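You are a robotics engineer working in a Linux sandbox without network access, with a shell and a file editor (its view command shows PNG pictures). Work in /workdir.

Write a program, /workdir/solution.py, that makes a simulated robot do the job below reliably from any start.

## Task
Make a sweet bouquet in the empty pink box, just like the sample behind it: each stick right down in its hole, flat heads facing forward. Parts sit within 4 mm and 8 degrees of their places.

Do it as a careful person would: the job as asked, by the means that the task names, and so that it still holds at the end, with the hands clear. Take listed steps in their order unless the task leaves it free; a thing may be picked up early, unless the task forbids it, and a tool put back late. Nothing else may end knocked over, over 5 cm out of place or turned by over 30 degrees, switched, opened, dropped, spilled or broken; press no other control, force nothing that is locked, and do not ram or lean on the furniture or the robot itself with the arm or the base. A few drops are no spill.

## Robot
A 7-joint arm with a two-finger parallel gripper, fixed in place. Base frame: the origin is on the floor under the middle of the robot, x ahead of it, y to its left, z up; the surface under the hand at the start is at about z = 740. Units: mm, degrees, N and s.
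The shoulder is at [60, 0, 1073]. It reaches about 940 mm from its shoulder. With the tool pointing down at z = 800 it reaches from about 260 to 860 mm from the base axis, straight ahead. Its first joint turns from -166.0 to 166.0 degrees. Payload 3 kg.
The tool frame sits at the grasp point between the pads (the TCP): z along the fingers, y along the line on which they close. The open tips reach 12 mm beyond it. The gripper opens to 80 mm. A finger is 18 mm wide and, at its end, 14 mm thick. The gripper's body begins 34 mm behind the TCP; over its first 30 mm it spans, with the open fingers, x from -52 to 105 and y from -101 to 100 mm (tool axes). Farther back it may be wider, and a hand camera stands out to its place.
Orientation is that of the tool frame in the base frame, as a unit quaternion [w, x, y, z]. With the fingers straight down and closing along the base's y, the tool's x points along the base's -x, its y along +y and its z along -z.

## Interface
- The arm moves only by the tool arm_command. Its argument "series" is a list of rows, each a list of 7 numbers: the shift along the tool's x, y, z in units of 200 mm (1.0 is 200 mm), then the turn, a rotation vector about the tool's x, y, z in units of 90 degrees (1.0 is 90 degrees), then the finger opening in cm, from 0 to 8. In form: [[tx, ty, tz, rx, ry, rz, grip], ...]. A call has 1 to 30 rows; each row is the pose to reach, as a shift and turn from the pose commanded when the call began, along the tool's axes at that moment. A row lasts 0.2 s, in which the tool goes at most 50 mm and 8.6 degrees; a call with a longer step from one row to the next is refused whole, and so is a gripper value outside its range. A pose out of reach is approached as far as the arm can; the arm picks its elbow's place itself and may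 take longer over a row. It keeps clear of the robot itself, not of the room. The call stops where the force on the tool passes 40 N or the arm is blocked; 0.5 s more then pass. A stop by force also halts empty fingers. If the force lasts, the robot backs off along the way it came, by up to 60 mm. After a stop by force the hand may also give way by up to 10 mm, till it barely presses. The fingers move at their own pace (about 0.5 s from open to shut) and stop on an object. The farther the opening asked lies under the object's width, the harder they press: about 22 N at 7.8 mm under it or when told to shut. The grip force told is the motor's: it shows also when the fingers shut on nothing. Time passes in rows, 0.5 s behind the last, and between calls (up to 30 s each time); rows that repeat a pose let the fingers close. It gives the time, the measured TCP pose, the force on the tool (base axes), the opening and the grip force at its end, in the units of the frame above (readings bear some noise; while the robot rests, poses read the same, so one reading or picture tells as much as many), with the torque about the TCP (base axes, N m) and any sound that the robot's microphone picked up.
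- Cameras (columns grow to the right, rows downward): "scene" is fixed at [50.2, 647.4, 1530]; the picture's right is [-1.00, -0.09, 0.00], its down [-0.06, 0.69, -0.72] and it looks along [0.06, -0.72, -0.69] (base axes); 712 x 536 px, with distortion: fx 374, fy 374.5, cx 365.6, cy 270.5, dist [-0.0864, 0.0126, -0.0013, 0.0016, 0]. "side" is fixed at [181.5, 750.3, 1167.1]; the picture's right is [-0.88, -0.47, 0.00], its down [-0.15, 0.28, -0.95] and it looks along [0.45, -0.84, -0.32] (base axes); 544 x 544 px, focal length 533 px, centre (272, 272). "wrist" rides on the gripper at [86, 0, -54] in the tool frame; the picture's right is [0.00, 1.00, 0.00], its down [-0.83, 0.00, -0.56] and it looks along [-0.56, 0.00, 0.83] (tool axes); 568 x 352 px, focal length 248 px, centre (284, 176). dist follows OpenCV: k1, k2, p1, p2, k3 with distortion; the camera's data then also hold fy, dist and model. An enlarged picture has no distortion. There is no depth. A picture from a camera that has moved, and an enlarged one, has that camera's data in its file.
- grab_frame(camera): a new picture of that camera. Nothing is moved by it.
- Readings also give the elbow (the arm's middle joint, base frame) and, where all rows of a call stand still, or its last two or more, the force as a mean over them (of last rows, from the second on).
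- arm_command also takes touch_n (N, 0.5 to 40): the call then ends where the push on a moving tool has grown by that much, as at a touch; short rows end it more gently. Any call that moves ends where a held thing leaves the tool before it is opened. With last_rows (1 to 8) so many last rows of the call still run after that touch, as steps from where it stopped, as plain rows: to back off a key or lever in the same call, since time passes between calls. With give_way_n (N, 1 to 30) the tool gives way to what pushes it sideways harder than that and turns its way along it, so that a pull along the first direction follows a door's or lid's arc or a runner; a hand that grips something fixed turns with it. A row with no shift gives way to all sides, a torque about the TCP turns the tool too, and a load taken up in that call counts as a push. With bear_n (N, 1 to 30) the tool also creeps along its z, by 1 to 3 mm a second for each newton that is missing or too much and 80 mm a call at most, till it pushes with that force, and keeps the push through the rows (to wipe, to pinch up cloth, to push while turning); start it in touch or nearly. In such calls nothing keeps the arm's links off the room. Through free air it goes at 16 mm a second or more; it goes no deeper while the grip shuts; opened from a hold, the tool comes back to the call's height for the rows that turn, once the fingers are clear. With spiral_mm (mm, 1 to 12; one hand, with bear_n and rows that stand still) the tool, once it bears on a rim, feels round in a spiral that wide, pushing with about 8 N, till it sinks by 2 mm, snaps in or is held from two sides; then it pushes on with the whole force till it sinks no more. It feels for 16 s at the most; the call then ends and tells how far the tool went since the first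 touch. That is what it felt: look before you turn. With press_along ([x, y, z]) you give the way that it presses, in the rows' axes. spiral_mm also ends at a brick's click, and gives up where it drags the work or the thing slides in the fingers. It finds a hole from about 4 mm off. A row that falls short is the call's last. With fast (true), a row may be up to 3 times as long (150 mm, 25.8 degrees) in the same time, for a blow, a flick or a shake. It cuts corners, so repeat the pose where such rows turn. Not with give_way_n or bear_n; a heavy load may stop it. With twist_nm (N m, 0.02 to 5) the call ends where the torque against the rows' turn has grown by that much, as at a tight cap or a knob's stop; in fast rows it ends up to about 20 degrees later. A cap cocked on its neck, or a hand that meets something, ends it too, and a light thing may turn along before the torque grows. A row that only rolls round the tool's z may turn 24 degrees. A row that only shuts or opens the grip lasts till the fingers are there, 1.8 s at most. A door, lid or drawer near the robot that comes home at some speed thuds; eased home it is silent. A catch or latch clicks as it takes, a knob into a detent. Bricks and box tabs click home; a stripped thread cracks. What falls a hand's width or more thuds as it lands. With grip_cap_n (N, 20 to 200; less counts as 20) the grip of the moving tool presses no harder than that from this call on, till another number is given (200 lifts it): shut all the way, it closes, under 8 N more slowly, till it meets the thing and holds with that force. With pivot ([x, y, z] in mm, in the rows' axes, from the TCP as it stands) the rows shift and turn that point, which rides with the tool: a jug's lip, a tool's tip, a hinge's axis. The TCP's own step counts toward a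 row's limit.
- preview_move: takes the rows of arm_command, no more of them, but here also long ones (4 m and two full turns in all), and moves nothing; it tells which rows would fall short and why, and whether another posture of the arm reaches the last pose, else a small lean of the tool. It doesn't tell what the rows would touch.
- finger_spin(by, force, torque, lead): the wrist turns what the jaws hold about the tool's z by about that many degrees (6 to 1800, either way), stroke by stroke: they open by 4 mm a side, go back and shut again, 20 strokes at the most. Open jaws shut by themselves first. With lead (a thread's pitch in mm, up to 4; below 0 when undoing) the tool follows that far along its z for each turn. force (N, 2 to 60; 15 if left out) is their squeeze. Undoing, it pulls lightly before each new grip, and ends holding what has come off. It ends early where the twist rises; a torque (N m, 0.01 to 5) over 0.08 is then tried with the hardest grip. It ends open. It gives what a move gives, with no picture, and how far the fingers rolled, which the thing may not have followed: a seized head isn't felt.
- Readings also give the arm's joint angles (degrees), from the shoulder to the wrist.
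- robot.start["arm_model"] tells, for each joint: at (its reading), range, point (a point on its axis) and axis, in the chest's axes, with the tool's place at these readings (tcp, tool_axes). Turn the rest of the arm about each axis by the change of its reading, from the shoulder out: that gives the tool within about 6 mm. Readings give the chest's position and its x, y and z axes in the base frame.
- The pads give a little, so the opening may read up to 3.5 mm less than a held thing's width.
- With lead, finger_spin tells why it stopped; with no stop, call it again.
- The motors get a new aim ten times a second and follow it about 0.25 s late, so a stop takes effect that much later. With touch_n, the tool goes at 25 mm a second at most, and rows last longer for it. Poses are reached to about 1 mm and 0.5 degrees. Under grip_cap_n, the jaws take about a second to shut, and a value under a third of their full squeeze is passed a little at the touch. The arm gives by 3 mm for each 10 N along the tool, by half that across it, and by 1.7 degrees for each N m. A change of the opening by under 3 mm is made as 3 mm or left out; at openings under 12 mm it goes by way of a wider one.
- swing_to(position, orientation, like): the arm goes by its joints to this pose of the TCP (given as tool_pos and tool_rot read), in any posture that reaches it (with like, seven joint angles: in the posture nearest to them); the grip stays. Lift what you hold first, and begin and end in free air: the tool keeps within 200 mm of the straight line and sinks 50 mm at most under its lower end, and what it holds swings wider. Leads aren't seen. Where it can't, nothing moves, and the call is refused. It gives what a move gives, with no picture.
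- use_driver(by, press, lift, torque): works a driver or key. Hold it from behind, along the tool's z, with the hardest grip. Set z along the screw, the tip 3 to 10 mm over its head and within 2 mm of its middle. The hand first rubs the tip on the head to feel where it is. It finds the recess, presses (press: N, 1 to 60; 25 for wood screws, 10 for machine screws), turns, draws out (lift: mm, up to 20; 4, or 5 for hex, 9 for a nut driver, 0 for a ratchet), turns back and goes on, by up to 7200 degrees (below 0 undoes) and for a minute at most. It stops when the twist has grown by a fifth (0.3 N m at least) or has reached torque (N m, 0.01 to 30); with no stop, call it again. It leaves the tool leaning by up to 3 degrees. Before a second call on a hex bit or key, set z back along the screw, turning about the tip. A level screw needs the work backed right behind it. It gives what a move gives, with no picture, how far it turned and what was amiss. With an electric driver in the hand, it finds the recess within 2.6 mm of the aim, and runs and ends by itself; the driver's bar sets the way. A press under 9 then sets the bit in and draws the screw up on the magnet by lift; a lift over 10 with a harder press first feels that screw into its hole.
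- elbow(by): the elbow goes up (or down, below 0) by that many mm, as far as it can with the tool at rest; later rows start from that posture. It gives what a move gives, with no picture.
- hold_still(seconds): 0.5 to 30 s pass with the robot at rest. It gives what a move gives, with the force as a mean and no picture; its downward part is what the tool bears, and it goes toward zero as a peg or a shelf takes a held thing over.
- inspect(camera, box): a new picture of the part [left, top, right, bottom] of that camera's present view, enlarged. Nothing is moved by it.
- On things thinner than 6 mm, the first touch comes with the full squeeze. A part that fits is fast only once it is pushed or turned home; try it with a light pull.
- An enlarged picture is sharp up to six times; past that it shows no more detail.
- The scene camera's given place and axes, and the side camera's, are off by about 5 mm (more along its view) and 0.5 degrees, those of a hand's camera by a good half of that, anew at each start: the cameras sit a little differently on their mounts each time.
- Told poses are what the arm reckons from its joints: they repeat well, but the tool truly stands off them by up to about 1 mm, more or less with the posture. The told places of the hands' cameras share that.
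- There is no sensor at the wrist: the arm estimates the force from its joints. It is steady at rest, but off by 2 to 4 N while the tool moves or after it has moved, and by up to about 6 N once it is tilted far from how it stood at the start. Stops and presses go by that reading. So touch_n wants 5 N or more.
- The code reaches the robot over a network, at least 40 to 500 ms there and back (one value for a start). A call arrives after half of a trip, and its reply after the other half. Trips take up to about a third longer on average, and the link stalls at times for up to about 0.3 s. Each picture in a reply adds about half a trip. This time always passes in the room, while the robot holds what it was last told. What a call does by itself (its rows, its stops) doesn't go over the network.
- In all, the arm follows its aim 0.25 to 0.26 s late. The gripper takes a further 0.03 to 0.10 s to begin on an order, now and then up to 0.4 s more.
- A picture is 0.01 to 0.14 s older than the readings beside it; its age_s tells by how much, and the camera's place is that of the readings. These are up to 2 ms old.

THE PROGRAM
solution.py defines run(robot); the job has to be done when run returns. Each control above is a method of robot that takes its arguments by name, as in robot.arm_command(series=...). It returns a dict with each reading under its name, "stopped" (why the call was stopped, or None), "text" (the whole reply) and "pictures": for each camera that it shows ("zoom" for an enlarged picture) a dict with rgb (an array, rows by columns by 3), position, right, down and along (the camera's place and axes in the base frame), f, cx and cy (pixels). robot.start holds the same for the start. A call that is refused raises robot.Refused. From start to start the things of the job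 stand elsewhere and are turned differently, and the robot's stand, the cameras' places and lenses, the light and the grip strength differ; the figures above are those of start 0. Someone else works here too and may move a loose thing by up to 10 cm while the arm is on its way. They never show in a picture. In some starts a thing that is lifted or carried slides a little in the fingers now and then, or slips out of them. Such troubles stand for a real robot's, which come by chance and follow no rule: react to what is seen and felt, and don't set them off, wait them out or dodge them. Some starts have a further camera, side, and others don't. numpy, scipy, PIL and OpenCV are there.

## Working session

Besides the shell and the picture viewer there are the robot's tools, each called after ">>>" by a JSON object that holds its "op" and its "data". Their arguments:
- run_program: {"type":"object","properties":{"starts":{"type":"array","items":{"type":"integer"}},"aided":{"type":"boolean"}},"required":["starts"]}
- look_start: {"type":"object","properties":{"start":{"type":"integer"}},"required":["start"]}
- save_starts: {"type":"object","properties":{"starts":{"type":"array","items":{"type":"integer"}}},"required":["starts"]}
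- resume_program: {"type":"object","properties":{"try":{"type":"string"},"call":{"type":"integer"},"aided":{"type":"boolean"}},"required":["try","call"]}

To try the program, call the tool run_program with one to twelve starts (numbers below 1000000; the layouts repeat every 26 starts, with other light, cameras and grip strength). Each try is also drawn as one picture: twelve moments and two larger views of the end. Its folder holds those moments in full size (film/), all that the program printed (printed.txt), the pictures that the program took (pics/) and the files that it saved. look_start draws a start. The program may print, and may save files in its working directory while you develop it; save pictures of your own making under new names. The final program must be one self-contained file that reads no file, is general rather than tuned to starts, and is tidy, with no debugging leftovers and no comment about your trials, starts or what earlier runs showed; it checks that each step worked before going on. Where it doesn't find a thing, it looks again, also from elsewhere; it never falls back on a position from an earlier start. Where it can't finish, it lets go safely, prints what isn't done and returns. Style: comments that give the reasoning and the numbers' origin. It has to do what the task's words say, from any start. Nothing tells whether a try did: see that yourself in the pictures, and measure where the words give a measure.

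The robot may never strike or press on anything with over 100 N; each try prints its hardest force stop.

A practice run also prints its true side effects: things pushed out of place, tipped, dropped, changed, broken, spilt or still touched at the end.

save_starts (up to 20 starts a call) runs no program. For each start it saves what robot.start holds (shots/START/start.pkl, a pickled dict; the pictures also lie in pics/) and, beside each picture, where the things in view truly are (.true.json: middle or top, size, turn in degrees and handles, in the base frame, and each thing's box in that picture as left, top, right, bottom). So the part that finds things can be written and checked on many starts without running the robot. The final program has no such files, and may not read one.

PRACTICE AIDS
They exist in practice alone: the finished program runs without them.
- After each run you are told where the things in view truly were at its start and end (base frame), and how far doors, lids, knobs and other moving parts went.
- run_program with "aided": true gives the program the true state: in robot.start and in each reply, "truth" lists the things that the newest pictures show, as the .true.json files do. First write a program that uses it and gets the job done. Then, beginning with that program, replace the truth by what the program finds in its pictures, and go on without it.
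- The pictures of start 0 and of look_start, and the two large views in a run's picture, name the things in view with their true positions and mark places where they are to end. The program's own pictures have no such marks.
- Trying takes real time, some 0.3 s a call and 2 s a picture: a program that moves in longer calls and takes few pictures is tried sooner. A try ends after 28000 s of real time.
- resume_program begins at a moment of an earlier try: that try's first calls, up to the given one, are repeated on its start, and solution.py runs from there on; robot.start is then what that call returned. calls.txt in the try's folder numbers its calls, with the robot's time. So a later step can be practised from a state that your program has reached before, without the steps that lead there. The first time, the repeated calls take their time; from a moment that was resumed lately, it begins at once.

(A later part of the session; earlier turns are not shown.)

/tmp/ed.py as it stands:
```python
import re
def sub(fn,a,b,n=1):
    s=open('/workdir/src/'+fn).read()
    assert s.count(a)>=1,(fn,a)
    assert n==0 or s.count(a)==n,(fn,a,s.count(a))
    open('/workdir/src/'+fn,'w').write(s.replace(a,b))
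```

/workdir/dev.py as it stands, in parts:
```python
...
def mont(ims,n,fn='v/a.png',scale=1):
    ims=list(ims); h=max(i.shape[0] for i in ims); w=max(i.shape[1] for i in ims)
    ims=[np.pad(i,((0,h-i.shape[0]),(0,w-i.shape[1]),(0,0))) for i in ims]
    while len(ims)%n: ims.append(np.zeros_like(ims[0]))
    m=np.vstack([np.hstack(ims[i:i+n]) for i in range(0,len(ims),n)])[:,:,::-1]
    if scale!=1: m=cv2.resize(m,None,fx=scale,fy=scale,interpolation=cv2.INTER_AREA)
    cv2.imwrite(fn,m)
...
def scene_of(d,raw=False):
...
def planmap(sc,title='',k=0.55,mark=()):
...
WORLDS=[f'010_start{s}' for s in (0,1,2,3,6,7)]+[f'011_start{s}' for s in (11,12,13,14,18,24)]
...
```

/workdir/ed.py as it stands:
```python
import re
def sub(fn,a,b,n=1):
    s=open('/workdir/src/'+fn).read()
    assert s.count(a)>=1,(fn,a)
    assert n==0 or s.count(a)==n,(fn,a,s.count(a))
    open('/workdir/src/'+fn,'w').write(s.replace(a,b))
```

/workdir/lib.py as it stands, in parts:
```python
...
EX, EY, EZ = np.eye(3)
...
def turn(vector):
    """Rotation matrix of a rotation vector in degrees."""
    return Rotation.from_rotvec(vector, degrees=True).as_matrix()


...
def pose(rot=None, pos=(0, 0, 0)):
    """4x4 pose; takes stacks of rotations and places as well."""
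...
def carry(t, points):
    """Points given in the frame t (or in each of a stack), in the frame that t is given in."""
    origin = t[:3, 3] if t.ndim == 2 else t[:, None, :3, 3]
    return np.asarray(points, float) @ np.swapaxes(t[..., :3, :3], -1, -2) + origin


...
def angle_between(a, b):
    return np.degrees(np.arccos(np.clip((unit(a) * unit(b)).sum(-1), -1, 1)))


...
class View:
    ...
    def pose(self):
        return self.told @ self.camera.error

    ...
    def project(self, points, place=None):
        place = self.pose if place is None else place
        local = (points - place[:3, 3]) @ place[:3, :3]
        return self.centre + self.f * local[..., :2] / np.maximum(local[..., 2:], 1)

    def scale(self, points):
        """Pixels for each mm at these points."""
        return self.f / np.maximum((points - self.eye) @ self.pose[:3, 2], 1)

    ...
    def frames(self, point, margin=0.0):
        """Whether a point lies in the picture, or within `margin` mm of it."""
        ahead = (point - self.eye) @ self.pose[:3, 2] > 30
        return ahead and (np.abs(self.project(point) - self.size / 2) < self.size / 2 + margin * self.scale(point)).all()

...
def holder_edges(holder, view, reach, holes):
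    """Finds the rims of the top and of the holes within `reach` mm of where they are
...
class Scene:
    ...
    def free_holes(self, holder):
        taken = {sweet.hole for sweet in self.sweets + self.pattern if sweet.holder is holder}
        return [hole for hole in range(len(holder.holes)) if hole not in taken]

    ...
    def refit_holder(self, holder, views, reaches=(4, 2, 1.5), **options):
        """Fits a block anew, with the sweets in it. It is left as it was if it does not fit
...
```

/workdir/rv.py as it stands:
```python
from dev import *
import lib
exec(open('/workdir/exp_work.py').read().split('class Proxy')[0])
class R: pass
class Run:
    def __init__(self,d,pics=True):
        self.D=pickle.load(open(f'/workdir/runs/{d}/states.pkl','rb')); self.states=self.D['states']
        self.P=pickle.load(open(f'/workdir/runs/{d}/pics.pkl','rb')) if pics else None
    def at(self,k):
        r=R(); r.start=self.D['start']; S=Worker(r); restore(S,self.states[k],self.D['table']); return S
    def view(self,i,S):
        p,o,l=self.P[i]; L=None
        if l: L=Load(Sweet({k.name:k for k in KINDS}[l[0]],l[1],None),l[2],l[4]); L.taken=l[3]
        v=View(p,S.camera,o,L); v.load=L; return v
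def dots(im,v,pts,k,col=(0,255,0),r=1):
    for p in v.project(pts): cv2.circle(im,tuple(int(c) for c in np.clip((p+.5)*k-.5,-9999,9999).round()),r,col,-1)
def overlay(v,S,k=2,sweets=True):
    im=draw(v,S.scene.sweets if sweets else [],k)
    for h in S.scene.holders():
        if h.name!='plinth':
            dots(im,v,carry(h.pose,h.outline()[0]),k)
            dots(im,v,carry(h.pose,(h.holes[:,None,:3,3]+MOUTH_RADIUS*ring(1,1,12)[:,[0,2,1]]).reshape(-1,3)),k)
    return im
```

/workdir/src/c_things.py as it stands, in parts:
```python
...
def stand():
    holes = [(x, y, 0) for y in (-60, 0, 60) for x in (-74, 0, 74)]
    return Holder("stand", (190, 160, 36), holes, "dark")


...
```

>>> {"op": "run_program", "data": {"starts": [1,0]}}

```text
start 1: the program ran to its end; ended at 1381 s after 552 calls; force stops 0; side effects: none; picture: runs/019_start1/film.png
truly, at the start (base frame, mm): bouquet box middle [563.0, 59.0, 762.0], turned -139.0 degrees; ball lollipop middle [521.0, 411.0, 785.0], turned -87.0 degrees; ball lollipop middle [529.0, 262.0, 785.0], turned -87.0 degrees; swirl lollipop middle [582.0, 413.0, 806.0], turned -87.0 degrees; bow pick middle [587.0, 340.0, 774.0], turned -87.0 degrees; swirl lollipop middle [589.0, 189.0, 746.0], turned -74.0 degrees; toffee pick middle [644.0, 415.0, 831.0], turned -87.0 degrees; star pick middle [647.0, 341.0, 828.0], turned -87.0 degrees; toffee pick middle [655.0, 267.0, 831.0], turned -87.0 degrees; ball lollipop middle [542.0, -108.0, 785.0], turned -90.0 degrees; ball lollipop middle [500.0, -184.0, 753.0], turned 2.0 degrees; ball lollipop middle [402.0, -288.0, 753.0], turned -16.0 degrees; swirl lollipop middle [606.0, -108.0, 806.0], turned -90.0 degrees; swirl lollipop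 middle [606.0, -256.0, 806.0], turned -90.0 degrees; star pick middle [665.0, -110.0, 828.0], turned -90.0 degrees; toffee pick middle [665.0, -256.0, 831.0], turned -90.0 degrees
truly, at the end (base frame, mm): bouquet box middle [563.0, 60.0, 762.0], turned -139.0 degrees; ball lollipop middle [583.0, 98.0, 793.0], turned -77.0 degrees; ball lollipop middle [493.0, 20.0, 792.0], turned 89.0 degrees; swirl lollipop middle [592.0, 63.0, 815.0], turned 41.0 degrees; bow pick middle [532.0, 96.0, 783.0], turned 41.0 degrees; swirl lollipop middle [624.0, 93.0, 813.0], turned 41.0 degrees; toffee pick middle [630.0, 57.0, 839.0], turned -139.0 degrees; star pick middle [663.0, 85.0, 833.0], turned -139.0 degrees; toffee pick middle [588.0, 25.0, 840.0], turned -139.0 degrees; ball lollipop middle [552.0, 74.0, 794.0], turned 130.0 degrees; ball lollipop middle [611.0, 124.0, 792.0], turned -17.0 degrees; ball lollipop middle [522.0, 46.0, 793.0], turned -92.0 degrees; swirl lollipop middle [522.0, 3.0, 813.0], turned 41.0 degrees; swirl lollipop middle [554.0, 33.0, 815.0], turned 41.0 degrees; star pick middle [524.0, -36.0, 833.0], turned 41.0 degrees; toffee pick middle [557.0, -8.0, 839.0], turned -139.0 degrees
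t 1364 pics 130 steps 34 surprises 3 unfilled []  The bouquet is made: 15 sweets stand as in the sample.

start 0: the program ran to its end; ended at 712 s after 342 calls; force stops 0; side effects: none; picture: runs/019_start0/film.png
truly, at the start (base frame, mm): bouquet box middle [535.0, -48.0, 762.0], turned -53.0 degrees; ball lollipop middle [520.0, 284.0, 785.0], turned -87.0 degrees; ball lollipop middle [528.0, 136.0, 785.0], turned -87.0 degrees; swirl lollipop middle [581.0, 286.0, 806.0], turned -87.0 degrees; bow pick middle [586.0, 213.0, 774.0], turned -87.0 degrees; swirl lollipop middle [590.0, 139.0, 806.0], turned -87.0 degrees; toffee pick middle [642.0, 289.0, 831.0], turned -87.0 degrees; star pick middle [646.0, 215.0, 828.0], turned -87.0 degrees; toffee pick middle [649.0, 143.0, 831.0], turned -87.0 degrees; ball lollipop middle [530.0, -269.0, 785.0], turned -95.0 degrees; ball lollipop middle [523.0, -343.0, 785.0], turned -95.0 degrees; ball lollipop middle [517.0, -416.0, 785.0], turned -95.0 degrees; swirl lollipop middle [643.0, -189.0, 746.0], turned 62.0 degrees; swirl lollipop middle [694.0, -169.0, 746.0], turned -169.0 degrees; star pick middle [652.0, -281.0, 828.0], turned -95.0 degrees; toffee pick middle [639.0, -427.0, 831.0], turned -95.0 degrees
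truly, at the end (base frame, mm): bouquet box middle [535.0, -48.0, 762.0], turned -53.0 degrees; ball lollipop middle [548.0, -89.0, 793.0], turned 0.0 degrees; ball lollipop middle [571.0, -120.0, 792.0], turned -71.0 degrees; swirl lollipop middle [563.0, -57.0, 815.0], turned -52.0 degrees; bow pick middle [497.0, -78.0, 783.0], turned 128.0 degrees; swirl lollipop middle [507.0, 16.0, 813.0], turned -52.0 degrees; toffee pick middle [602.0, -58.0, 839.0], turned -53.0 degrees; star pick middle [628.0, -93.0, 833.0], turned -52.0 degrees; toffee pick middle [575.0, -22.0, 840.0], turned -52.0 degrees; ball lollipop middle [522.0, -59.0, 794.0], turned 133.0 degrees; ball lollipop middle [474.0, 5.0, 792.0], turned 122.0 degrees; ball lollipop middle [498.0, -25.0, 793.0], turned 137.0 degrees; swirl lollipop middle [589.0, -92.0, 813.0], turned -53.0 degrees; swirl lollipop middle [533.0, -19.0, 815.0], turned -53.0 degrees; star pick middle [516.0, 54.0, 833.0], turned 128.0 degrees; toffee pick middle [543.0, 20.0, 839.0], turned 127.0 degrees
t 737 pics 84 steps 21 surprises 0 unfilled []  The bouquet is made: 15 sweets stand as in the sample.
```

```bash
cd /workdir && ls runs/019_start1 runs/019_start1/film; cat runs/019_start1/printed.txt | head; grep -v "^      stop" runs/019_start1/log.txt | cut -c1-170
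```

```text
runs/019_start1:
calls.txt
film
film.png
log.txt
pics
pics.pkl
printed.txt
solution.py
states.pkl

runs/019_start1/film:
00_0s.png
01_46s.png
02_83s.png
03_140s.png
04_227s.png
05_317s.png
06_456s.png
07_563s.png
08_804s.png
09_1120s.png
10_1245s.png
11_1381s.png
t 1364 pics 130 steps 34 surprises 3 unfilled []  The bouquet is made: 15 sweets stand as in the sample.
#0 call 0 pic 0 plan 13s red ball stand6->box 5 ball tilt 0 lean 1,14 cost 0.0
   holder True [-0.3 -0.4] 0.1
   sight 87.5 [ 0.2 -0.2 -0. ] [ 0.2 -0.2  0.1]
   shut True 25.8 27.1 [ 0.4 -1.7  1.2] [-0.4 -0.2  0.3]
   load True turn [-0.6  0.7  0. ] tip [ 0.9  0.7 -0. ] w 25.1 at [-40. -40.   0.]
   holder True [ 0.2 -0.4] 0.1
   down -0.7 True [-1.3  0.8  5. ]
   sight 75.0 [-0.7  0.1 -0.2] [ 0.6  0.2 -0. ]
#1 call 17 pic 4 plan 8s blue swirl DRAG [-150.    0.] lean 10 cost 36.2
   sight 52.5 [ 0.1 -2.2 -0. ] [-0.  -1.1 -0. ]
   press [1.1 0.4 0. ]
   dragged [-148.8   -0.5   -0.1] None [ 1.4 -0.7  6.5]
   lies [0.  0.4 0. ] 0.4 77.5
#2 call 29 pic 7 plan 7s yellow ball stand8->box 2 ball tilt 15 lean 17,10 cost 0.5
   holder True [0.2 0.3] 0.1
   sight 77.5 [ 0.1 -0.3 -0.2] [ 0.  -0.3  0. ]
   shut True 25.9 27.1 [-0.2  0.6  1.8] [-0.4 -0.2 -0. ]
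   load True turn [-0.4  0.8 -0. ] tip [ 1.   0.5 -0.3] w 25.9 at [40. -0. 60.]
   holder True [-0.3  0.2] 0.0
   down -0.4 True [-0.2 -1.2  2.5]
   sight 80.0 [0.5 0.5 0.1] [0.5 0.4 0. ]
#3 call 46 pic 11 plan 7s green ball stand8->box 3 ball tilt 15 lean 17,15 cost 0.5
   holder True [-2.4 -0.8] 0.1
   sight 92.5 [ 1.6 -0.1 -0.2] [ 1.5 -0.1 -0. ]
   shut True 26.3 27.1 [-1.   0.6  3.2] [-0.4 -0.8 -0.2]
   load True turn [3.2 0.7 0.3] tip [ 0.8 -3.8  0.8] w 26.0 at [ 40. -80.   0.]
   holder True [ 0.1 -0.2] 0.0
   down -0.2 False [-0.3 -0.8  3.4]
   sight 67.5 [-0.3  2.  -0.2] [-0.9 -1.5 -0. ]
#4 call 62 pic 15 plan 11s yellow ball loose->table None ball tilt 90 lean 6,0 cost 20.2
   sight 72.5 [ 0.1 -1.1  0. ] [ 0.   0.7 -0.1]
   shut True 25.8 27.1 [ 0.6 -0.2  1.4] [ 0.2 -0.5 -0.3]
   down 6.8 True [ 0.3 -1.2  1.6]
   lies [ 0.8  1.2 -1. ] 1.9 82.8
#5 call 78 pic 18 plan 10s yellow ball loose->stand 6 ball tilt 75 lean 16,75 cost 14.5
   sight 72.5 [ 1.5 -1.2  0. ] [ 0.3 -0.5  0. ]
   shut True 25.2 27.1 [ 1.5 -1.2  2.4] [0.3 0.3 0.2]
   load False turn [0. 0. 0.] tip [0. 0. 0.] w 25.2 at [-0. -0.  0.]
   holder True [-0.7 -0. ] 0.2
   down 0.6 True [2.6 0.9 3.3]
   sight 100.0 [0.6 0.8 0.3] [0.5 0.7 0. ]
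#6 call 94 pic 22 plan 6s yellow ball stand6->box 4 ball tilt 0 lean 1,7 cost 0.0
   holder True [ 1.  -0.5] 0.1
   sight 97.5 [-1.4  0.   0.1] [-1.2  0.1  0. ]
   shut True 25.2 27.1 [ 1.1 -1.8  1.7] [ 0.2 -0.3  0.2]
   load True turn [-0.2  0.7  0. ] tip [ 0.9  0.3 -0. ] w 25.1 at [-40. -40.  60.]
   holder True [ 0.2 -0.1] 0.0
   down 0.7 True [-0.1 -1.   1.4]
   sight 65.0 [-1.  -0.6  0.1] [0.7 0.8 0. ]
#7 call 111 pic 26 plan 15s pink swirl stand5->box 7 edge tilt 15 lean 16,16 cost 2.0
   holder True [-2.   0.4] 0.0
   sight 100.0 [1.  0.1 0.2] [0.6 0.  0.2]
   shut True 38.5 40.0 [0.8 0.5 2.1] [ 0.1 -0.3  0. ]
   load True turn [-0.2 -1.8  0.1] tip [-3.1  0.4  0.8] w 38.5 at [ 0. 80. 60.]
   holder True [-0.7 -0.4] 0.0
   down 0.5 True [-1.9 -2.3  1.7]
   sight 70.0 [0.8 4.1 0.2] [ 1.6 -2.   0. ]
#8 call 130 pic 30 plan 0s pink swirl box7->box 7 face tilt 0 lean 6,4 cost 0.0
   holder True [0.4 0.6] 0.0
   sight 100.0 [-0.7  2.1 -0.1] [ 1.3 -0.5 -0.5]
   shut True 12.0 12.0 [0.6 0.  0.7] [-0.2 -0.  -0.1]
   down 0.6 False [-0.9  0.7  8.6]
#9 call 140 pic 31 plan 8s red ball loose->table None stick tilt 105 lean 23,21 cost 29.1
   sight 80.0 [-0.9 -0.1  0. ] [-0.7 -0.5  0. ]
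   shut True 2.5 4.5 [0.2 0.6 1.3] [-0.3 -0.7 -0.2]
   down 3.4 True [ 1.1 -1.6  0.7]
   lies [-1.1  4.6 -1. ] 13.5 80.1
#10 call 157 pic 34 plan 9s red ball loose->stand 7 ball tilt 44 lean 46,44 cost 14.6
   sight 90.0 [0.3 0.4 0. ] [-0.5 -1.3 -0. ]
   shut True 25.6 27.1 [1.7 0.8 0.7] [-0.2 -0.1  0.5]
   load False turn [0. 0. 0.] tip [0. 0. 0.] w 25.5 at [  0. 120.  -0.]
   holder True [-0.9  0.5] 0.2
   down -1.2 False [1.2 1.3 6.9]
   sight 80.0 [ 0.3 -0.4 -0.3] [ 0.1 -0.5  0. ]
#11 call 176 pic 38 plan 3s red ball stand7->box 1 ball tilt 0 lean 1,14 cost 0.0
   holder True [ 2.7 -0.6] 0.0
   sight 97.5 [-0.1 -0.4 -0.2] [-0.3 -0.2  0. ]
   shut True 25.8 27.1 [ 0.2 -1.2 -0.2] [-0.1 -0.1 -0.2]
   load True turn [-0.4 -0.5 -0. ] tip [-0.6  0.5 -0. ] w 25.8 at [40. -0. 60.]
   holder True [-0.4  0.4] 0.2
   down -1.2 False [-0.2 -1.3  3. ]
   sight 67.5 [-0.1  0.6 -0.1] [-0.5 -0.3  0. ]
   check 5 99.2 [ 1.8 -0.9 -0.2] 0
   check 2 95.8 [-2.   0.2  0.6] 0
   check 3 100.0 [-1.9 -2.5  0.3] 0
   check 4 100.0 [ 2.4 -1.   0.4] 0
   check 7 93.3 [-3.7  1.1  0.1] -0.2
   check 1 100.0 [-1.6 -0.8  0.1] 0
#12 call 199 pic 45 plan 4s blue swirl stand5->box 9 edge tilt 15 lean 15,19 cost 2.0
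   holder True [-1.8  0.9] 0.1
   sight 80.0 [1.6 0.1 0.1] [ 0.9  0.1 -0.2]
   shut True 38.5 40.0 [-0.5 -2.   0.6] [ 0.1  0.7 -0.2]
   load True turn [ 0.2 -0.7 -0.1] tip [-1.3 -0.4  0.3] w 38.5 at [-40.  40.  60.]
   holder True [-0.8 -1. ] 0.0
   down -0.4 True [-0.2 -0.9  1.8]
   sight 70.0 [-1.8 -1.7 -0.7] [-0.1  1.5 -0. ]
#13 call 215 pic 49 plan 0s blue swirl box9->box 9 face tilt 0 lean 14,12 cost 0.0
   holder True [0.2 0.9] 0.0
   sight 92.5 [-1.2  0.6 -0.3] [0.8 0.3 0.8]
   shut True 12.0 12.0 [ 0.5 -1.4  0.5] [ 0.1 -0.3  0.1]
   down -0.1 True [ 0.1 -0.1  1.1]
#14 call 225 pic 50 plan 8s pink swirl stand3->stand 4 edge tilt 15 lean 14,15 cost 8.0
   holder True [ 0.2 -0.4] 0.3
   sight 92.5 [-0.6  0.1 -0.2] [-0.4  0.   0.5]
   shut True 38.5 40.0 [ 1.2 -1.6  1.2] [-0.   0.2  0.3]
   load True turn [ 0.  -0.4  0. ] tip [-0.6  0.   0.2] w 38.5 at [-0.  0. -0.]
   holder True [1.5 0.3] 0.3
   down 0.3 False [-0.6 -0.9  6. ]
   sight 95.0 [-1.3  2.  -0.3] [-0.8  1.2  0.4]
#15 call 241 pic 54 plan 5s pink swirl stand4->box 8 face tilt 0 lean 1,4 cost 0.0
   holder True [ 0.5 -0.3] 0.1
   sight 100.0 [-1.3 -0.3  0.2] [-0.8 -0.2  0.5]
   shut True 12.0 12.0 [1.2 0.  2.1] [ 0.2 -0.  -0.4]
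   load True turn [-0.6  0.4  0. ] tip [ 0.7  1.1 -0. ] w 12.0 at [  0. -80.  -0.]
   holder True [ 0.1 -0. ] 0.0
   down -0.5 True [ 1.  -1.3  0.3]
   sight 82.9 [-1.5  0.8 -0.1] [ 1.   0.4 -0.3]
#16 call 257 pic 58 plan 7s blue swirl loose->stand 7 edge tilt 81 lean 10,81 cost 22.2
   sight 90.0 [ 0.2 -0.5 -0. ] [-0.  -0.2  0. ]
   shut True 38.2 40.0 [ 0.9 -1.2  0.8] [0.1 0.3 0.1]
SURPRISE the hand found no way with a blue swirl
SURVEY [ 545.3 -181.8  846.3] pics 59 62 17 s lacking [] []
#17 call 274 pic 62 plan 2s blue swirl loose->stand 8 edge tilt 81 lean 10,81 cost 14.4
SURPRISE the hand found no way with a blue swirl
SURVEY [521.5 410.6 846.3] pics 62 65 35 s lacking [] []
#18 call 284 pic 65 plan 5s blue swirl loose->stand 6 edge tilt 81 lean 10,81 cost 22.1
   holder None [0. 0.] 0.0
   down 30.7 True [2.8 1.3 4. ]
   holder None [0. 0.] 0.0
   down 30.5 True [1.6 0.9 2.6]
   down 30.3 True [1.1 1.3 3.6]
   down 30.5 True [ 2.6 -0.1  4.6]
   down 30.2 True [2.9 0.8 2.7]
   down 30.2 True [4.2 0.3 2.7]
   down 29.7 True [2.9 1.2 2.1]
   down 29.1 True [2.3 0.9 2.8]
   down -2.0 False [1.1 0.6 1.9]
SURPRISE a blue swirl is no longer where it was
SURVEY [ 544.2 -255.7  846.3] pics 68 73 22 s lacking [] ['blue swirl [ 586. -248.  782.] q0.86']
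#19 call 339 pic 73 plan 13s blue swirl DRAG [-23.  19.] lean 0 cost 27.6
   sight 95.0 [-0.3  0.4 -0. ] [-0.  0.  0.]
   press [-0.4 -0.2  0.3]
   dragged [-22.9  18.9   0.3] None [ 2.6 -2.3  6.2]
   lies [ 0.4 -1.1  0. ] 0.3 96.2
#20 call 351 pic 76 plan 14s blue swirl DRAG [-30.  52.] lean 0 cost 27.1
   sight 95.0 [-0.1  0.4 -0. ] [-0.  0.  0.]
   press [0.5 0.2 0.5]
   dragged [-29.1  52.4   0.2] None [-0.1 -1.8  4.9]
   lies [ 3.8 -6.7 -0. ] 0.0 95.0
#21 call 362 pic 79 plan 15s blue swirl DRAG [ -3. -20.] lean 0 cost 26.5
   sight 95.0 [-0.   0.7  0. ] [0.  0.1 0. ]
   press [-0.1  0.1  0.3]
   dragged [ -2.9 -20.1   0.1] None [ 1.8 -0.8  4.8]
   lies [ 0.1 -0.6 -0. ] 0.2 96.2
#22 call 373 pic 82 plan 14s blue swirl DRAG [-3. 20.] lean 0 cost 26.5
   sight 95.0 [-0.3  0.3  0. ] [0.  0.1 0. ]
   press [-0.1  0.2  0.3]
   dragged [-3.1 18.7  0.3] None [ 2.1 -3.4  6.3]
   lies [ 0.2 -0.4 -0. ] 0.2 92.5
#23 call 384 pic 85 plan 15s blue swirl DRAG [  3. -20.] lean 0 cost 26.5
   sight 95.0 [-0.3  0.4  0. ] [0. 0. 0.]
   press [ 0.   0.1 -0. ]
   dragged [  4.  -19.7   0.3] None [0.6 1.4 6.1]
   lies [-0.7 -0.2 -0. ] 0.0 96.2
#24 call 395 pic 88 plan 7s blue swirl loose->stand 8 edge tilt 60 lean 30,60 cost 40.9
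   sight 100.0 [ 0.2 -0.2  0. ] [ 0.   0.1 -0. ]
   shut True 37.9 40.0 [ 0.5 -1.7  1.2] [ 0.5 -0.2  0.3]
   holder True [-1.5  0.8] 0.2
   down -0.3 True [0.2 1.4 4.5]
   sight 76.3 [ 0.3  2.  -0.1] [0.8 0.9 0.1]
#25 call 409 pic 91 plan 1s blue swirl stand8->box 6 face tilt 0 lean 1,12 cost 0.0
   holder True [ 0.6 -0.1] 0.4
   sight 100.0 [ 0.2 -0.1  0.2] [ 0.1 -0.1  0.2]
   shut True 12.0 12.0 [ 0.  -1.3  1.2] [ 0.  -0.5  0.6]
   load True turn [-0.2  0.7  0. ] tip [ 1.4  0.5 -0. ] w 12.0 at [40. 40. -0.]
   holder True [ 0.  -0.7] 0.1
   down -0.4 False [ 0.4 -1.2  5.3]
   sight 77.5 [ 0.5  0.9 -0.1] [ 0.3 -0.6 -0.2]
   check 5 100.0 [ 1.9 -1.  -0.4] 0
   check 2 95.0 [-2.3  0.2  0.7] 0
   check 3 100.0 [-2.1 -2.6  0.4] 0
   check 4 100.0 [ 2.4 -1.1  0.3] 0
   check 7 93.3 [-4.3  1.   0.3] 0.4
   check 1 100.0 [-2.2 -0.8 -0.3] 0
   check 9 81.6 [ 3.9 -0.4 -0.3] -0.6
   check 8 94.2 [ 4.3 -1.8 -0.1] -0.2
   check 6 58.8 [-3.  -0.6 -0. ] -0.9
#26 call 431 pic 98 plan 2s orange toffee stand2->box 11 face tilt 0 lean 1,9 cost 0.0
   holder True [0.1 0.1] 0.0
   sight 72.5 [-0.1  0.3  0. ] [-0.1  0.1  0.1]
   shut True 14.0 14.0 [ 1.8 -1.8  1.3] [ 0.6 -0.5  0.4]
   load True turn [-0.4  1.1  0. ] tip [ 2.8  0.9 -0. ] w 14.0 at [ -0. -40.  -0.]
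   holder True [-0.5  0.2] 0.0
   down -0.9 False [ 0.5 -0.1  2.4]
   sight 67.5 [ 0.8  1.8 -0.2] [-0.4  0.8 -0.1]
#27 call 449 pic 102 plan 1s orange toffee stand0->box 12 face tilt 0 lean 3,0 cost 0.0
   holder True [-0.3 -0.1] 0.1
   sight 78.9 [ 0.4 -0.1 -0. ] [ 0.1 -0.1  0.7]
   shut True 14.0 14.0 [ 1.2 -1.   0.7] [-0.3  0.  -0. ]
   load True turn [0.4 0.7 0. ] tip [ 1.9 -0.9 -0. ] w 14.0 at [  0. -40.   0.]
   holder True [0.1 0.1] 0.1
   down -1.0 False [ 1.  -0.6  2.7]
   sight 70.0 [-2.3  1.6 -0.1] [-1.2 -0.3 -0.1]
#28 call 465 pic 106 plan 1s gold star stand1->box 10 face tilt 0 lean 1,17 cost 0.0
   holder True [-0.2 -0.4] 0.1
   sight 79.1 [ 0.   0.7 -0. ] [-0.1  0.3  0.2]
   shut True 12.0 12.0 [ 0.2 -0.3  0.5] [ 0.2  0.2 -0.1]
   load True turn [-0.5  1.4  0. ] tip [ 3.6  1.2 -0.1] w 12.0 at [  0. -40.   0.]
   holder True [-0.1 -0.1] 0.0
   down -0.4 False [-0.3 -1.4  3.2]
   sight 82.9 [ 0.1  0.2 -0.1] [-0.   0.1  0.3]
#29 call 481 pic 110 plan 0s pink bow stand4->box 0 edge tilt 15 lean 15,15 cost 2.3
   holder True [ 1.1 -0.4] 0.1
   sight 72.2 [0.2 0.  0. ] [ 0.2  0.  -0.2]
   shut True 44.4 45.0 [ 0.5 -1.7  0.6] [0.4 0.2 0.5]
   load True turn [-0.7  4.7  0.2] tip [ 3.9  0.6 -1.1] w 44.2 at [-120.  -40.    0.]
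   holder True [0.5 0.3] 0.0
   down 36.4 True [ 0.9 -1.6  1.3]
   load True turn [-0.1 -0.4  0. ] tip [-0.3  0.1  0.1] w 44.2 at [-120.  -40.   -0.]
   holder True [ 0.1 -0. ] 0.0
   down 0.2 True [ 0.  -0.4  2.1]
   sight 63.9 [0.2 0.1 0.2] [-0.1 -0.2  0.2]
   check 5 98.3 [ 2.2 -0.9 -0.7] 0
   check 2 97.5 [-2.5  0.3  0.6] 0
   check 3 99.2 [-2.3 -2.4  0.4] 0
   check 4 97.5 [ 2.4 -1.1  0.3] 0
   check 7 95.0 [-4.4  1.4  0.2] 0.8
   check 1 96.3 [-2.3 -0.5 -0.6] 0
   check 9 72.0 [ 3.5  0.  -0.6] -0.1
   check 8 94.2 [ 4.3 -1.8 -0.1] -0.4
   check 6 60.8 [-3.9 -0.3  0. ] -0.1
   check 11 75.9 [-3.5 -1.4 -0.1] -1.7
   check 12 67.5 [ 5.  -7.5 -0.6] -0.4
   check 10 79.6 [-1.8 -0.5 -0.2] -1.0
   check 0 64.3 [0.  0.9 0.3] 0.4
#30 call 512 pic 119 plan 0s gold star stand2->box 14 face tilt 0 lean 1,17 cost 0.0
   holder True [-0.4 -0.1] 0.2
   sight 84.1 [-1.2  0.1 -0.1] [-0.6  0.   0.4]
   shut True 11.8 12.0 [ 2.3 -0.8  1.8] [-0.  -0.   0.1]
   load True turn [-0.1  0.4  0. ] tip [ 0.9  0.3 -0. ] w 12.0 at [-40. -40.   0.]
   holder True [ 0.2 -0.1] 0.1
   down -0.9 True [-0.9 -1.3  1.1]
   sight 82.2 [ 1.  -0.6  0. ] [-0.4 -0.2 -0. ]
#31 call 529 pic 123 plan 0s orange toffee stand0->box 13 face tilt 0 lean 2,9 cost 0.0
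   holder True [-1.   0.3] 0.3
   sight 80.0 [ 0.8 -0.7 -0. ] [ 0.3 -0.3  0.1]
   shut True 13.4 14.0 [ 1.9 -1.2 -0.5] [0.5 0.4 0.1]
   load True turn [0.1 1.1 0. ] tip [ 2.8 -0.3 -0. ] w 14.0 at [ -0. -40.  -0.]
   holder True [-0.2  0.2] 0.2
   down -1.0 True [ 0.  -0.7  0.4]
   sight 69.6 [-0.6  0.  -0.1] [-0.2 -0.2  0.5]
   check 5 99.2 [ 2.4 -0.8 -0.9] 0
   check 2 98.3 [-2.3  0.2  0.7] 0
   check 3 96.7 [-2.1 -2.4  0.6] 0
   check 4 99.2 [ 2.5 -1.1  0.4] 0
   check 7 90.8 [-4.2  1.6  0.2] 0.3
   check 1 100.0 [-2.2 -0.6 -0.7] 0
   check 9 80.3 [ 3.3 -0.  -0.8] 0.0
   check 8 93.3 [ 4.4 -1.8 -0.1] -0.1
   check 6 67.8 [-3.6 -0.  -0. ] -1.1
   check 11 67.5 [-3.3 -1.4 -0.2] -1.3
   check 12 65.5 [ 5.7 -7.6 -0.8] 0.2
   check 10 80.0 [-1.6 -0.9 -0.3] -1.3
   check 0 65.5 [0.1 1.1 0.3] 0.7
   check 14 86.5 [ 1.5 -0.1 -0.1] 1.7
   check 13 63.4 [ 4.2 -0.4 -0.2] -1.0
#32 call 552 pic 130 plan 0s
The bouquet is made: 15 sweets stand as in the sample.
```

View /workdir/runs/019_start1/film.png

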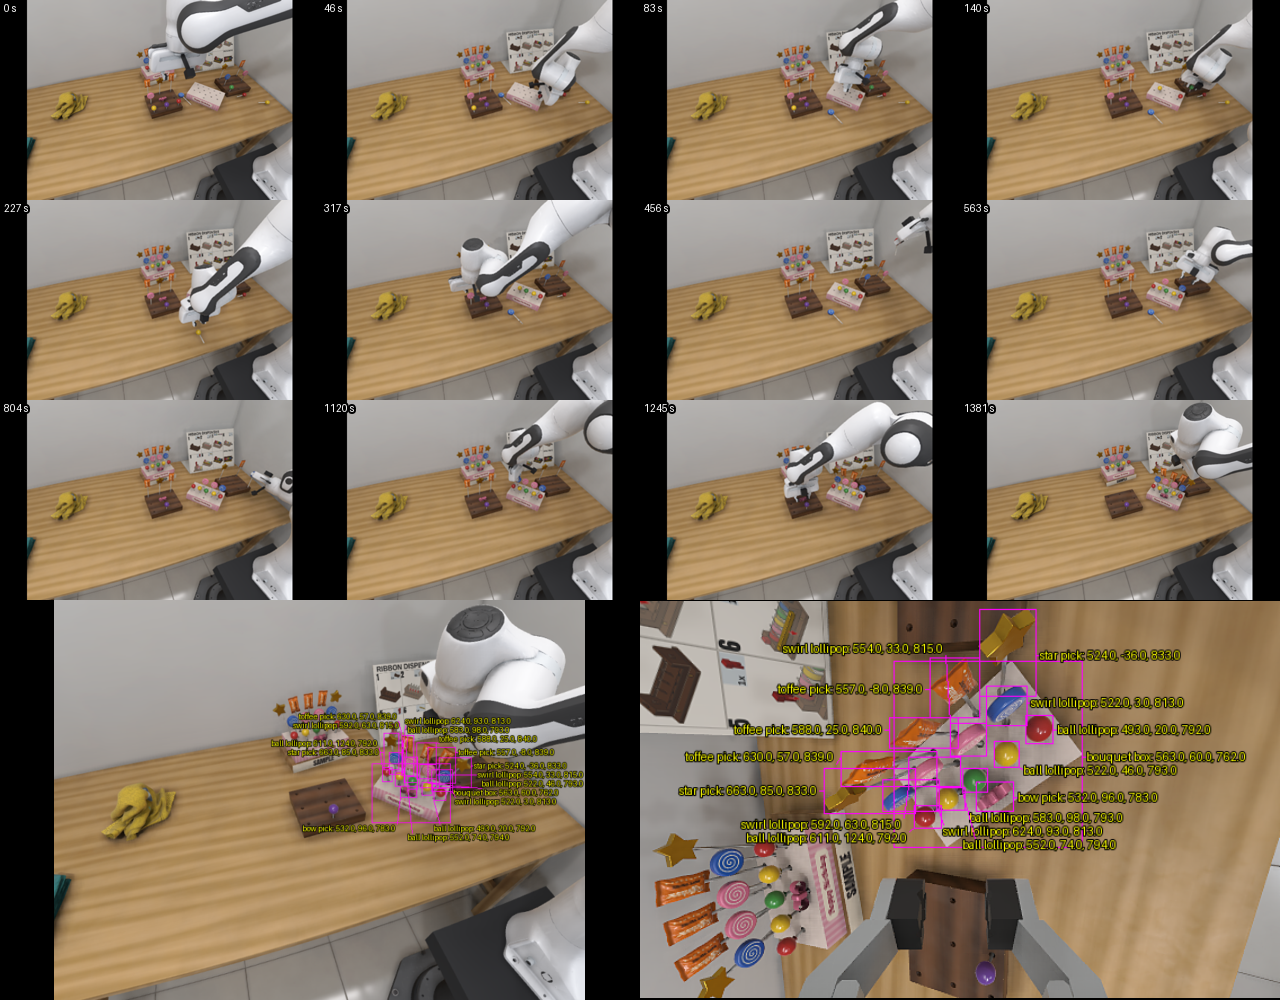

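```bash
cd /workdir
cat > t.py <<'EOF'
from rv import *
r=Run('019_start1'); ims=[]
for k,i in ((3,11),(11,38)):
    S=r.at(k); v=r.view(i,S); h=min(S.scene.stands,key=lambda h:np.linalg.norm(h.pose[:3,3]-v.tool[:3,3]))
    S.scene.refit_holder(h,[v],known=True)
    im=overlay(v,S,2,False)
    (pts,pix,nrm,ish),c=holder_edges(h,v,1.5,S.scene.free_holes(h))
    for p in pix: cv2.circle(im,tuple(((p+.5)*2-.5).round().astype(int)),1,(255,0,0),-1)
    ims.append(im[:560])
mont(ims,1)
EOF
python3 t.py
```

```text
(no output)
```

View /workdir/v/a.png

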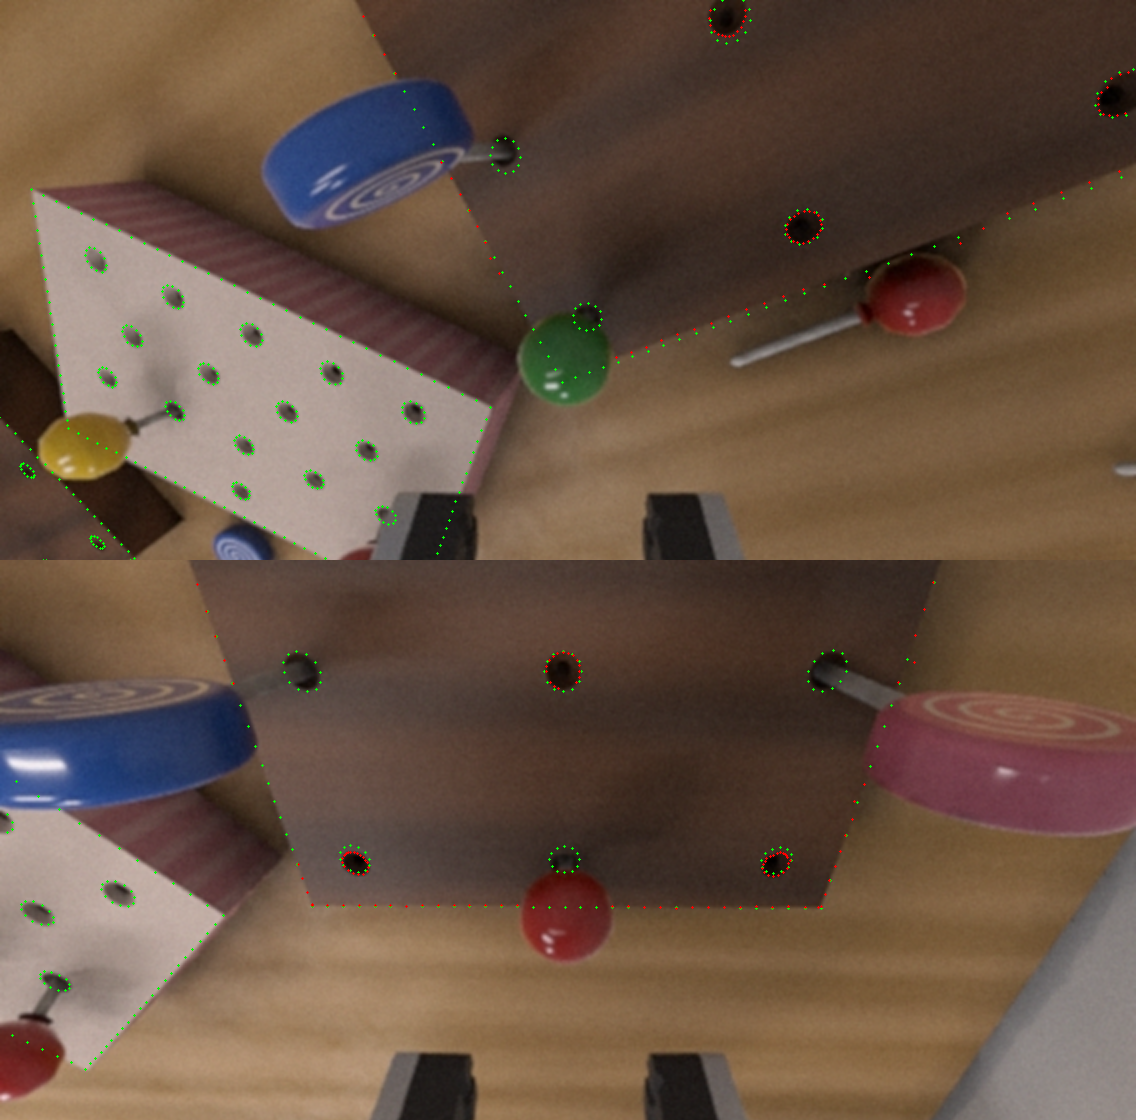

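```bash
cd /workdir && cat > t.py <<'EOF'
from rv import *
np.set_printoptions(precision=2)
for d in ('017_start10','019_start0','019_start1'):
    r=Run(d); S0=r.at(0); obs=[]
    H=[S0.scene.box]+S0.scene.stands
    for i,p in enumerate(r.P):
        S=r.at(max(k for k,w in enumerate(r.states) if w['pics']<=i)); v=r.view(i,S)
        for j,h in enumerate([S.scene.box]+S.scene.stands):
            if v.frames(h.pose[:3,3],30) and v.scale(h.pose[:3,3])>0.9 and angle_between(v.eye-h.pose[:3,3],EZ)<50:
                h.pose=H[j].pose
                (pts,pix,nrm,ish),c=holder_edges(h,v,3,S.scene.free_holes(h))
                if len(pts)>30: obs.append((j,v,pts,pix,nrm,ish))
    def model(j,pts,ish,g):
        if j==0: return pts
        hol=H[j].holes[:,:3,3]; k=np.linalg.norm(pts[:,None]-hol,axis=-1).argmin(1); c=hol[k]
        ph=c*(1+g[2]/74,1+g[3]/60,1)+(pts-c)*(1+g[4]/5.2); pe=pts*(1+g[0]/95,1+g[1]/80,1)
        return np.where(ish[:,None],ph,pe)+g[5]*EZ
    def res(x,per=False):
        err=S0.camera.error@pose(turn(x[3:6]),x[:3]); g=x[6:12]; out=[]
        for j,v,pts,pix,nrm,ish in obs:
            y=x[14+3*j:17+3*j]; P=H[j].pose@pose(turn(y[2]*EZ),(y[0],y[1],0)); w=carry(P,model(j,pts,ish,g))
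            out.append((((v.project(w,v.told@err)-pix)*nrm).sum(1)+(np.where(ish,x[12],x[13]) if j==0 else 0))/v.scale(w))
        return out if per else np.r_[np.concatenate(out),x*.05]
    f=least_squares(res,np.zeros(14+3*len(H)),loss='cauchy',f_scale=.4); x=f.x
    print(d,len(obs),'cam',x[:6],'stand dx dy px py r z',x[6:12],'box',x[12:14],'poses',x[14:],'med',np.median(np.abs(f.fun)).round(2),'before',np.median(np.abs(res(0*x))).round(2))
EOF
time python3 t.py
```

```text
017_start10 68 cam [-0.24 -0.03 -0.07  0.01  0.03 -0.03] stand dx dy px py r z [-0.14 -0.16 -0.05  1.66 -0.51 -0.08] box [-0.21  0.15] poses [ 0.13  0.19 -0.   -0.21 -0.18 -0.12  0.12 -0.05  0.05] med 0.16 before 0.28
019_start0 68 cam [ 0.59  0.31 -0.4  -0.01 -0.12 -0.03] stand dx dy px py r z [-0.26 -0.28 -0.03  1.72 -0.56  0.08] box [-0.21  0.12] poses [ 0.18  0.5  -0.01 -0.01 -0.29  0.05 -0.18  0.73 -0.25] med 0.16 before 0.37
019_start1 110 cam [-0.56 -0.01  0.19  0.03  0.07 -0.06] stand dx dy px py r z [ 0.12 -0.08  0.15  1.43 -0.69 -0.35] box [-0.47  0.3 ] poses [ 0.23 -0.18  0.28 -0.51 -0.03  0.1   0.59  0.54 -0.1 ] med 0.33 before 0.56
real	0m11.915s
user	0m14.226s
sys	0m0.801s
```

```bash
cd /workdir && python3 - <<'EOF'
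from ed import sub
sub('c_things.py',"for y in (-60, 0, 60) for x in (-74, 0, 74)","for y in (-61.7, 0, 61.7) for x in (-74, 0, 74)")
EOF
for n in 7 8 9 11 21 24 25; do cat v/ps/$n.txt | cut -c1-200; done
cat > t.py <<'EOF'
from dev import *
mont([planmap(scene_of(WORLDS[n])[0],str(n),0.6)[30:420,50:610] for n in (7,8,9,11,21,25)],3)
EOF
python3 t.py
```

```text
== 010_start7 18 moves 111 s
   orange toffee loose->stand 7 long tilt 90 lean 10,90 cost 23.3 7.3s
   red ball      loose->table None stick tilt 90 lean 4,0 cost 22.5 11.4s
   gold star     stand->stand 8 face tilt 0 lean 1,0 cost 6.0 8.5s
   orange toffee loose->stand 6 stick tilt 90 lean 0,90 cost 21.9 7.3s
   STUCK [2] [('yellow ball', None, array([590.4, 201.7, 753.5]), 0)]
== 013_start8 25 moves 258 s
   red ball      loose->stand 6 ball tilt 86 lean 4,86 cost 13.3 14.1s
   pink swirl    stand->stand 6 edge tilt 15 lean 16,15 cost 8.0 17.5s
   blue swirl    DRAG [ -60.  -103.9] lean 30 cost 27.6 21.6s
   blue swirl    loose->stand 1 edge tilt 61 lean 30,61 cost 17.1 13.5s
   gold star     stand->stand 2 face tilt 0 lean 1,0 cost 6.0 10.0s
   blue swirl    DRAG [20.  0.] lean 0 cost 30.4 16.8s
   blue swirl    loose->stand 8 edge tilt 90 lean 0,90 cost 26.8 8.9s
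   orange toffee DRAG [-3.5 19.7] lean 30 cost 33.2 12.1s
   orange toffee DRAG [ 15. -26.] lean 30 cost 31.6 11.7s
   orange toffee DRAG [-56.4 -20.5] lean 30 cost 46.5 9.9s
   orange toffee loose->box   13 long tilt 90 lean 0,90 cost 17.0 8.6s
   gold star     stand->stand 2 face tilt 0 lean 1,0 cost 9.0 7.0s
   STUCK [10] [('gold star', 'stand', array([673.2, 239.7, 885.7]), 31)]
== 013_start9 28 moves 317 s
   orange toffee DRAG [ 68.9 -57.9] lean 10 cost 33.9 14.2s
   orange toffee DRAG [15.3 12.9] lean 20 cost 35.4 13.2s
   orange toffee DRAG [18.8 -6.8] lean 30 cost 44.3 14.6s
   orange toffee DRAG [ 15. -26.] lean 30 cost 32.7 12.4s
   orange toffee loose->table None edge tilt 120 lean 30,30 cost 52.9 11.7s
   gold star     stand->stand 3 face tilt 0 lean 1,0 cost 6.0 13.2s
   gold star     stand->stand 0 face tilt 0 lean 0,0 cost 9.0 17.6s
   orange toffee DRAG [-15.  26.] lean 10 cost 28.4 17.9s
   orange toffee loose->stand 0 edge tilt 80 lean 10,80 cost 33.9 19.4s
   blue swirl    DRAG [-45.   77.9] lean 10 cost 32.3 8.6s
   pink swirl    stand->stand 4 edge tilt 15 lean 16,15 cost 8.0 18.9s
   blue swirl    loose->box   6 stick tilt 75 lean 15,75 cost 15.8 16.6s
   gold star     stand->stand 2 face tilt 0 lean 0,0 cost 12.0 14.1s
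   blue swirl    loose->table None stick tilt 90 lean 0,0 cost 36.5 11.0s
   blue swirl    loose->box   9 edge tilt 61 lean 40,67 cost 9.5 4.1s
== 011_start11 27 moves 245 s
   blue swirl    stand->stand 3 face tilt 0 lean 1,0 cost 6.0 11.2s
   orange toffee DRAG [  5.2 -29.5] lean 10 cost 47.0 9.1s
   orange toffee DRAG [ -3.5 -19.7] lean 0 cost 40.8 9.9s
   orange toffee loose->stand 3 stick tilt 75 lean 15,75 cost 25.8 7.3s
   yellow ball   loose->stand 8 ball tilt 75 lean 16,75 cost 12.8 6.6s
   blue swirl    DRAG [ 60.  103.9] lean 0 cost 30.4 12.5s
   blue swirl    DRAG [-10.   17.3] lean 0 cost 28.4 18.3s
   blue swirl    DRAG [-20.   0.] lean 0 cost 28.4 19.8s
   blue swirl    DRAG [20.  0.] lean 0 cost 28.4 17.3s
   blue swirl    DRAG [-20.   0.] lean 0 cost 28.4 18.3s
   blue swirl    DRAG [20.  0.] lean 0 cost 28.4 16.6s
   blue swirl    DRAG [-20.   0.] lean 0 cost 28.4 18.0s
   blue swirl    DRAG [20.  0.] lean 0 cost 28.4 16.3s
   blue swirl    loose->stand 7 stick tilt 90 lean 0,90 cost 50.9 11.3s
   STUCK [7, 13] [('orange toffee', None, array([876.8, 231.3, 747.1]), 0), ('pink swirl', None, array([865.2, 187.1, 760.7]), 0)]
== 014_start21 33 moves 367 s
   gold star     stand->stand 3 face tilt 0 lean 1,0 cost 6.0 13.2s
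   orange toffee loose->stand 7 long tilt 90 lean 30,90 cost 21.9 6.8s
   blue swirl    DRAG [91.9 77.1] lean 0 cost 32.1 6.7s
   yellow ball   loose->stand 8 ball tilt 86 lean 6,86 cost 15.8 12.0s
   red ball      loose->table None ball tilt 81 lean 13,15 cost 20.5 7.5s
   blue swirl    DRAG [20.  0.] lean 0 cost 28.5 23.2s
   blue swirl    DRAG [-15.3  12.9] lean 0 cost 28.5 21.0s
   blue swirl    DRAG [  3.5 -19.7] lean 0 cost 28.5 23.1s
   blue swirl    DRAG [-3.5 19.7] lean 0 cost 28.5 24.5s
   blue swirl    DRAG [  3.5 -19.7] lean 0 cost 28.5 25.3s
   blue swirl    DRAG [-3.5 19.7] lean 0 cost 28.5 25.4s
   blue swirl    DRAG [  3.5 -19.7] lean 0 cost 28.5 25.6s
   blue swirl    DRAG [-3.5 19.7] lean 0 cost 28.5 25.9s
   pink swirl    DRAG [ 3.5 19.7] lean 20 cost 28.8 19.3s
   pink swirl    loose->stand 8 edge tilt 51 lean 40,51 cost 16.3 13.1s
   blue swirl    loose->stand 6 edge tilt 90 lean 0,90 cost 57.8 9.1s
   orange toffee DRAG [  5.2 -29.5] lean 20 cost 30.0 10.1s
   orange toffee loose->stand 6 edge tilt 90 lean 0,90 cost 22.9 7.1s
== 011_start24 26 moves 149 s
   gold star     stand->stand 3 face tilt 0 lean 1,0 cost 6.0 10.5s
   pink swirl    DRAG [-28.2  10.3] lean 20 cost 32.1 3.6s
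   pink swirl    loose->stand 2 edge tilt 66 lean 40,66 cost 18.9 3.4s
   red ball      loose->box   5 ball tilt 75 lean 16,89 cost 11.3 6.1s
   yellow ball   loose->table None ball tilt 90 lean 3,0 cost 19.8 6.6s
   yellow ball   loose->stand 7 ball tilt 45 lean 45,45 cost 12.5 3.6s
   orange toffee loose->box   13 stick tilt 90 lean 14,90 cost 12.4 6.1s
   orange toffee DRAG [-141.    51.3] lean 30 cost 48.0 4.8s
   orange toffee loose->box   12 long tilt 90 lean 20,90 cost 17.6 6.5s
   pink bow      loose->table None edge tilt 80 lean 3,10 cost 25.8 8.0s
   pink bow      DRAG [20.  0.] lean 0 cost 21.1 12.8s
   pink bow      loose->table None edge tilt 50 lean 40,40 cost 37.4 13.5s
   pink bow      DRAG [20.  0.] lean 0 cost 21.1 14.6s
   pink bow      loose->stand 6 edge tilt 70 lean 20,70 cost 37.9 14.7s
   pink bow      stand->box   0 edge tilt 30 lean 30,30 cost 10.3 6.2s
== 014_start25 18 moves 56 s
   yellow ball   loose->stand 1 ball tilt 75 lean 15,75 cost 11.2 6.7s
   red ball      loose->stand 1 ball tilt 61 lean 33,61 cost 19.3 5.1s
   blue swirl    stand->stand 2 edge tilt 15 lean 14,15 cost 8.1 6.8s
   pink swirl    stand->stand 0 edge tilt 15 lean 16,15 cost 8.0 5.1s
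   STUCK [13] [('orange toffee', None, array([783. , 438.6, 746.7]), 0)]
```

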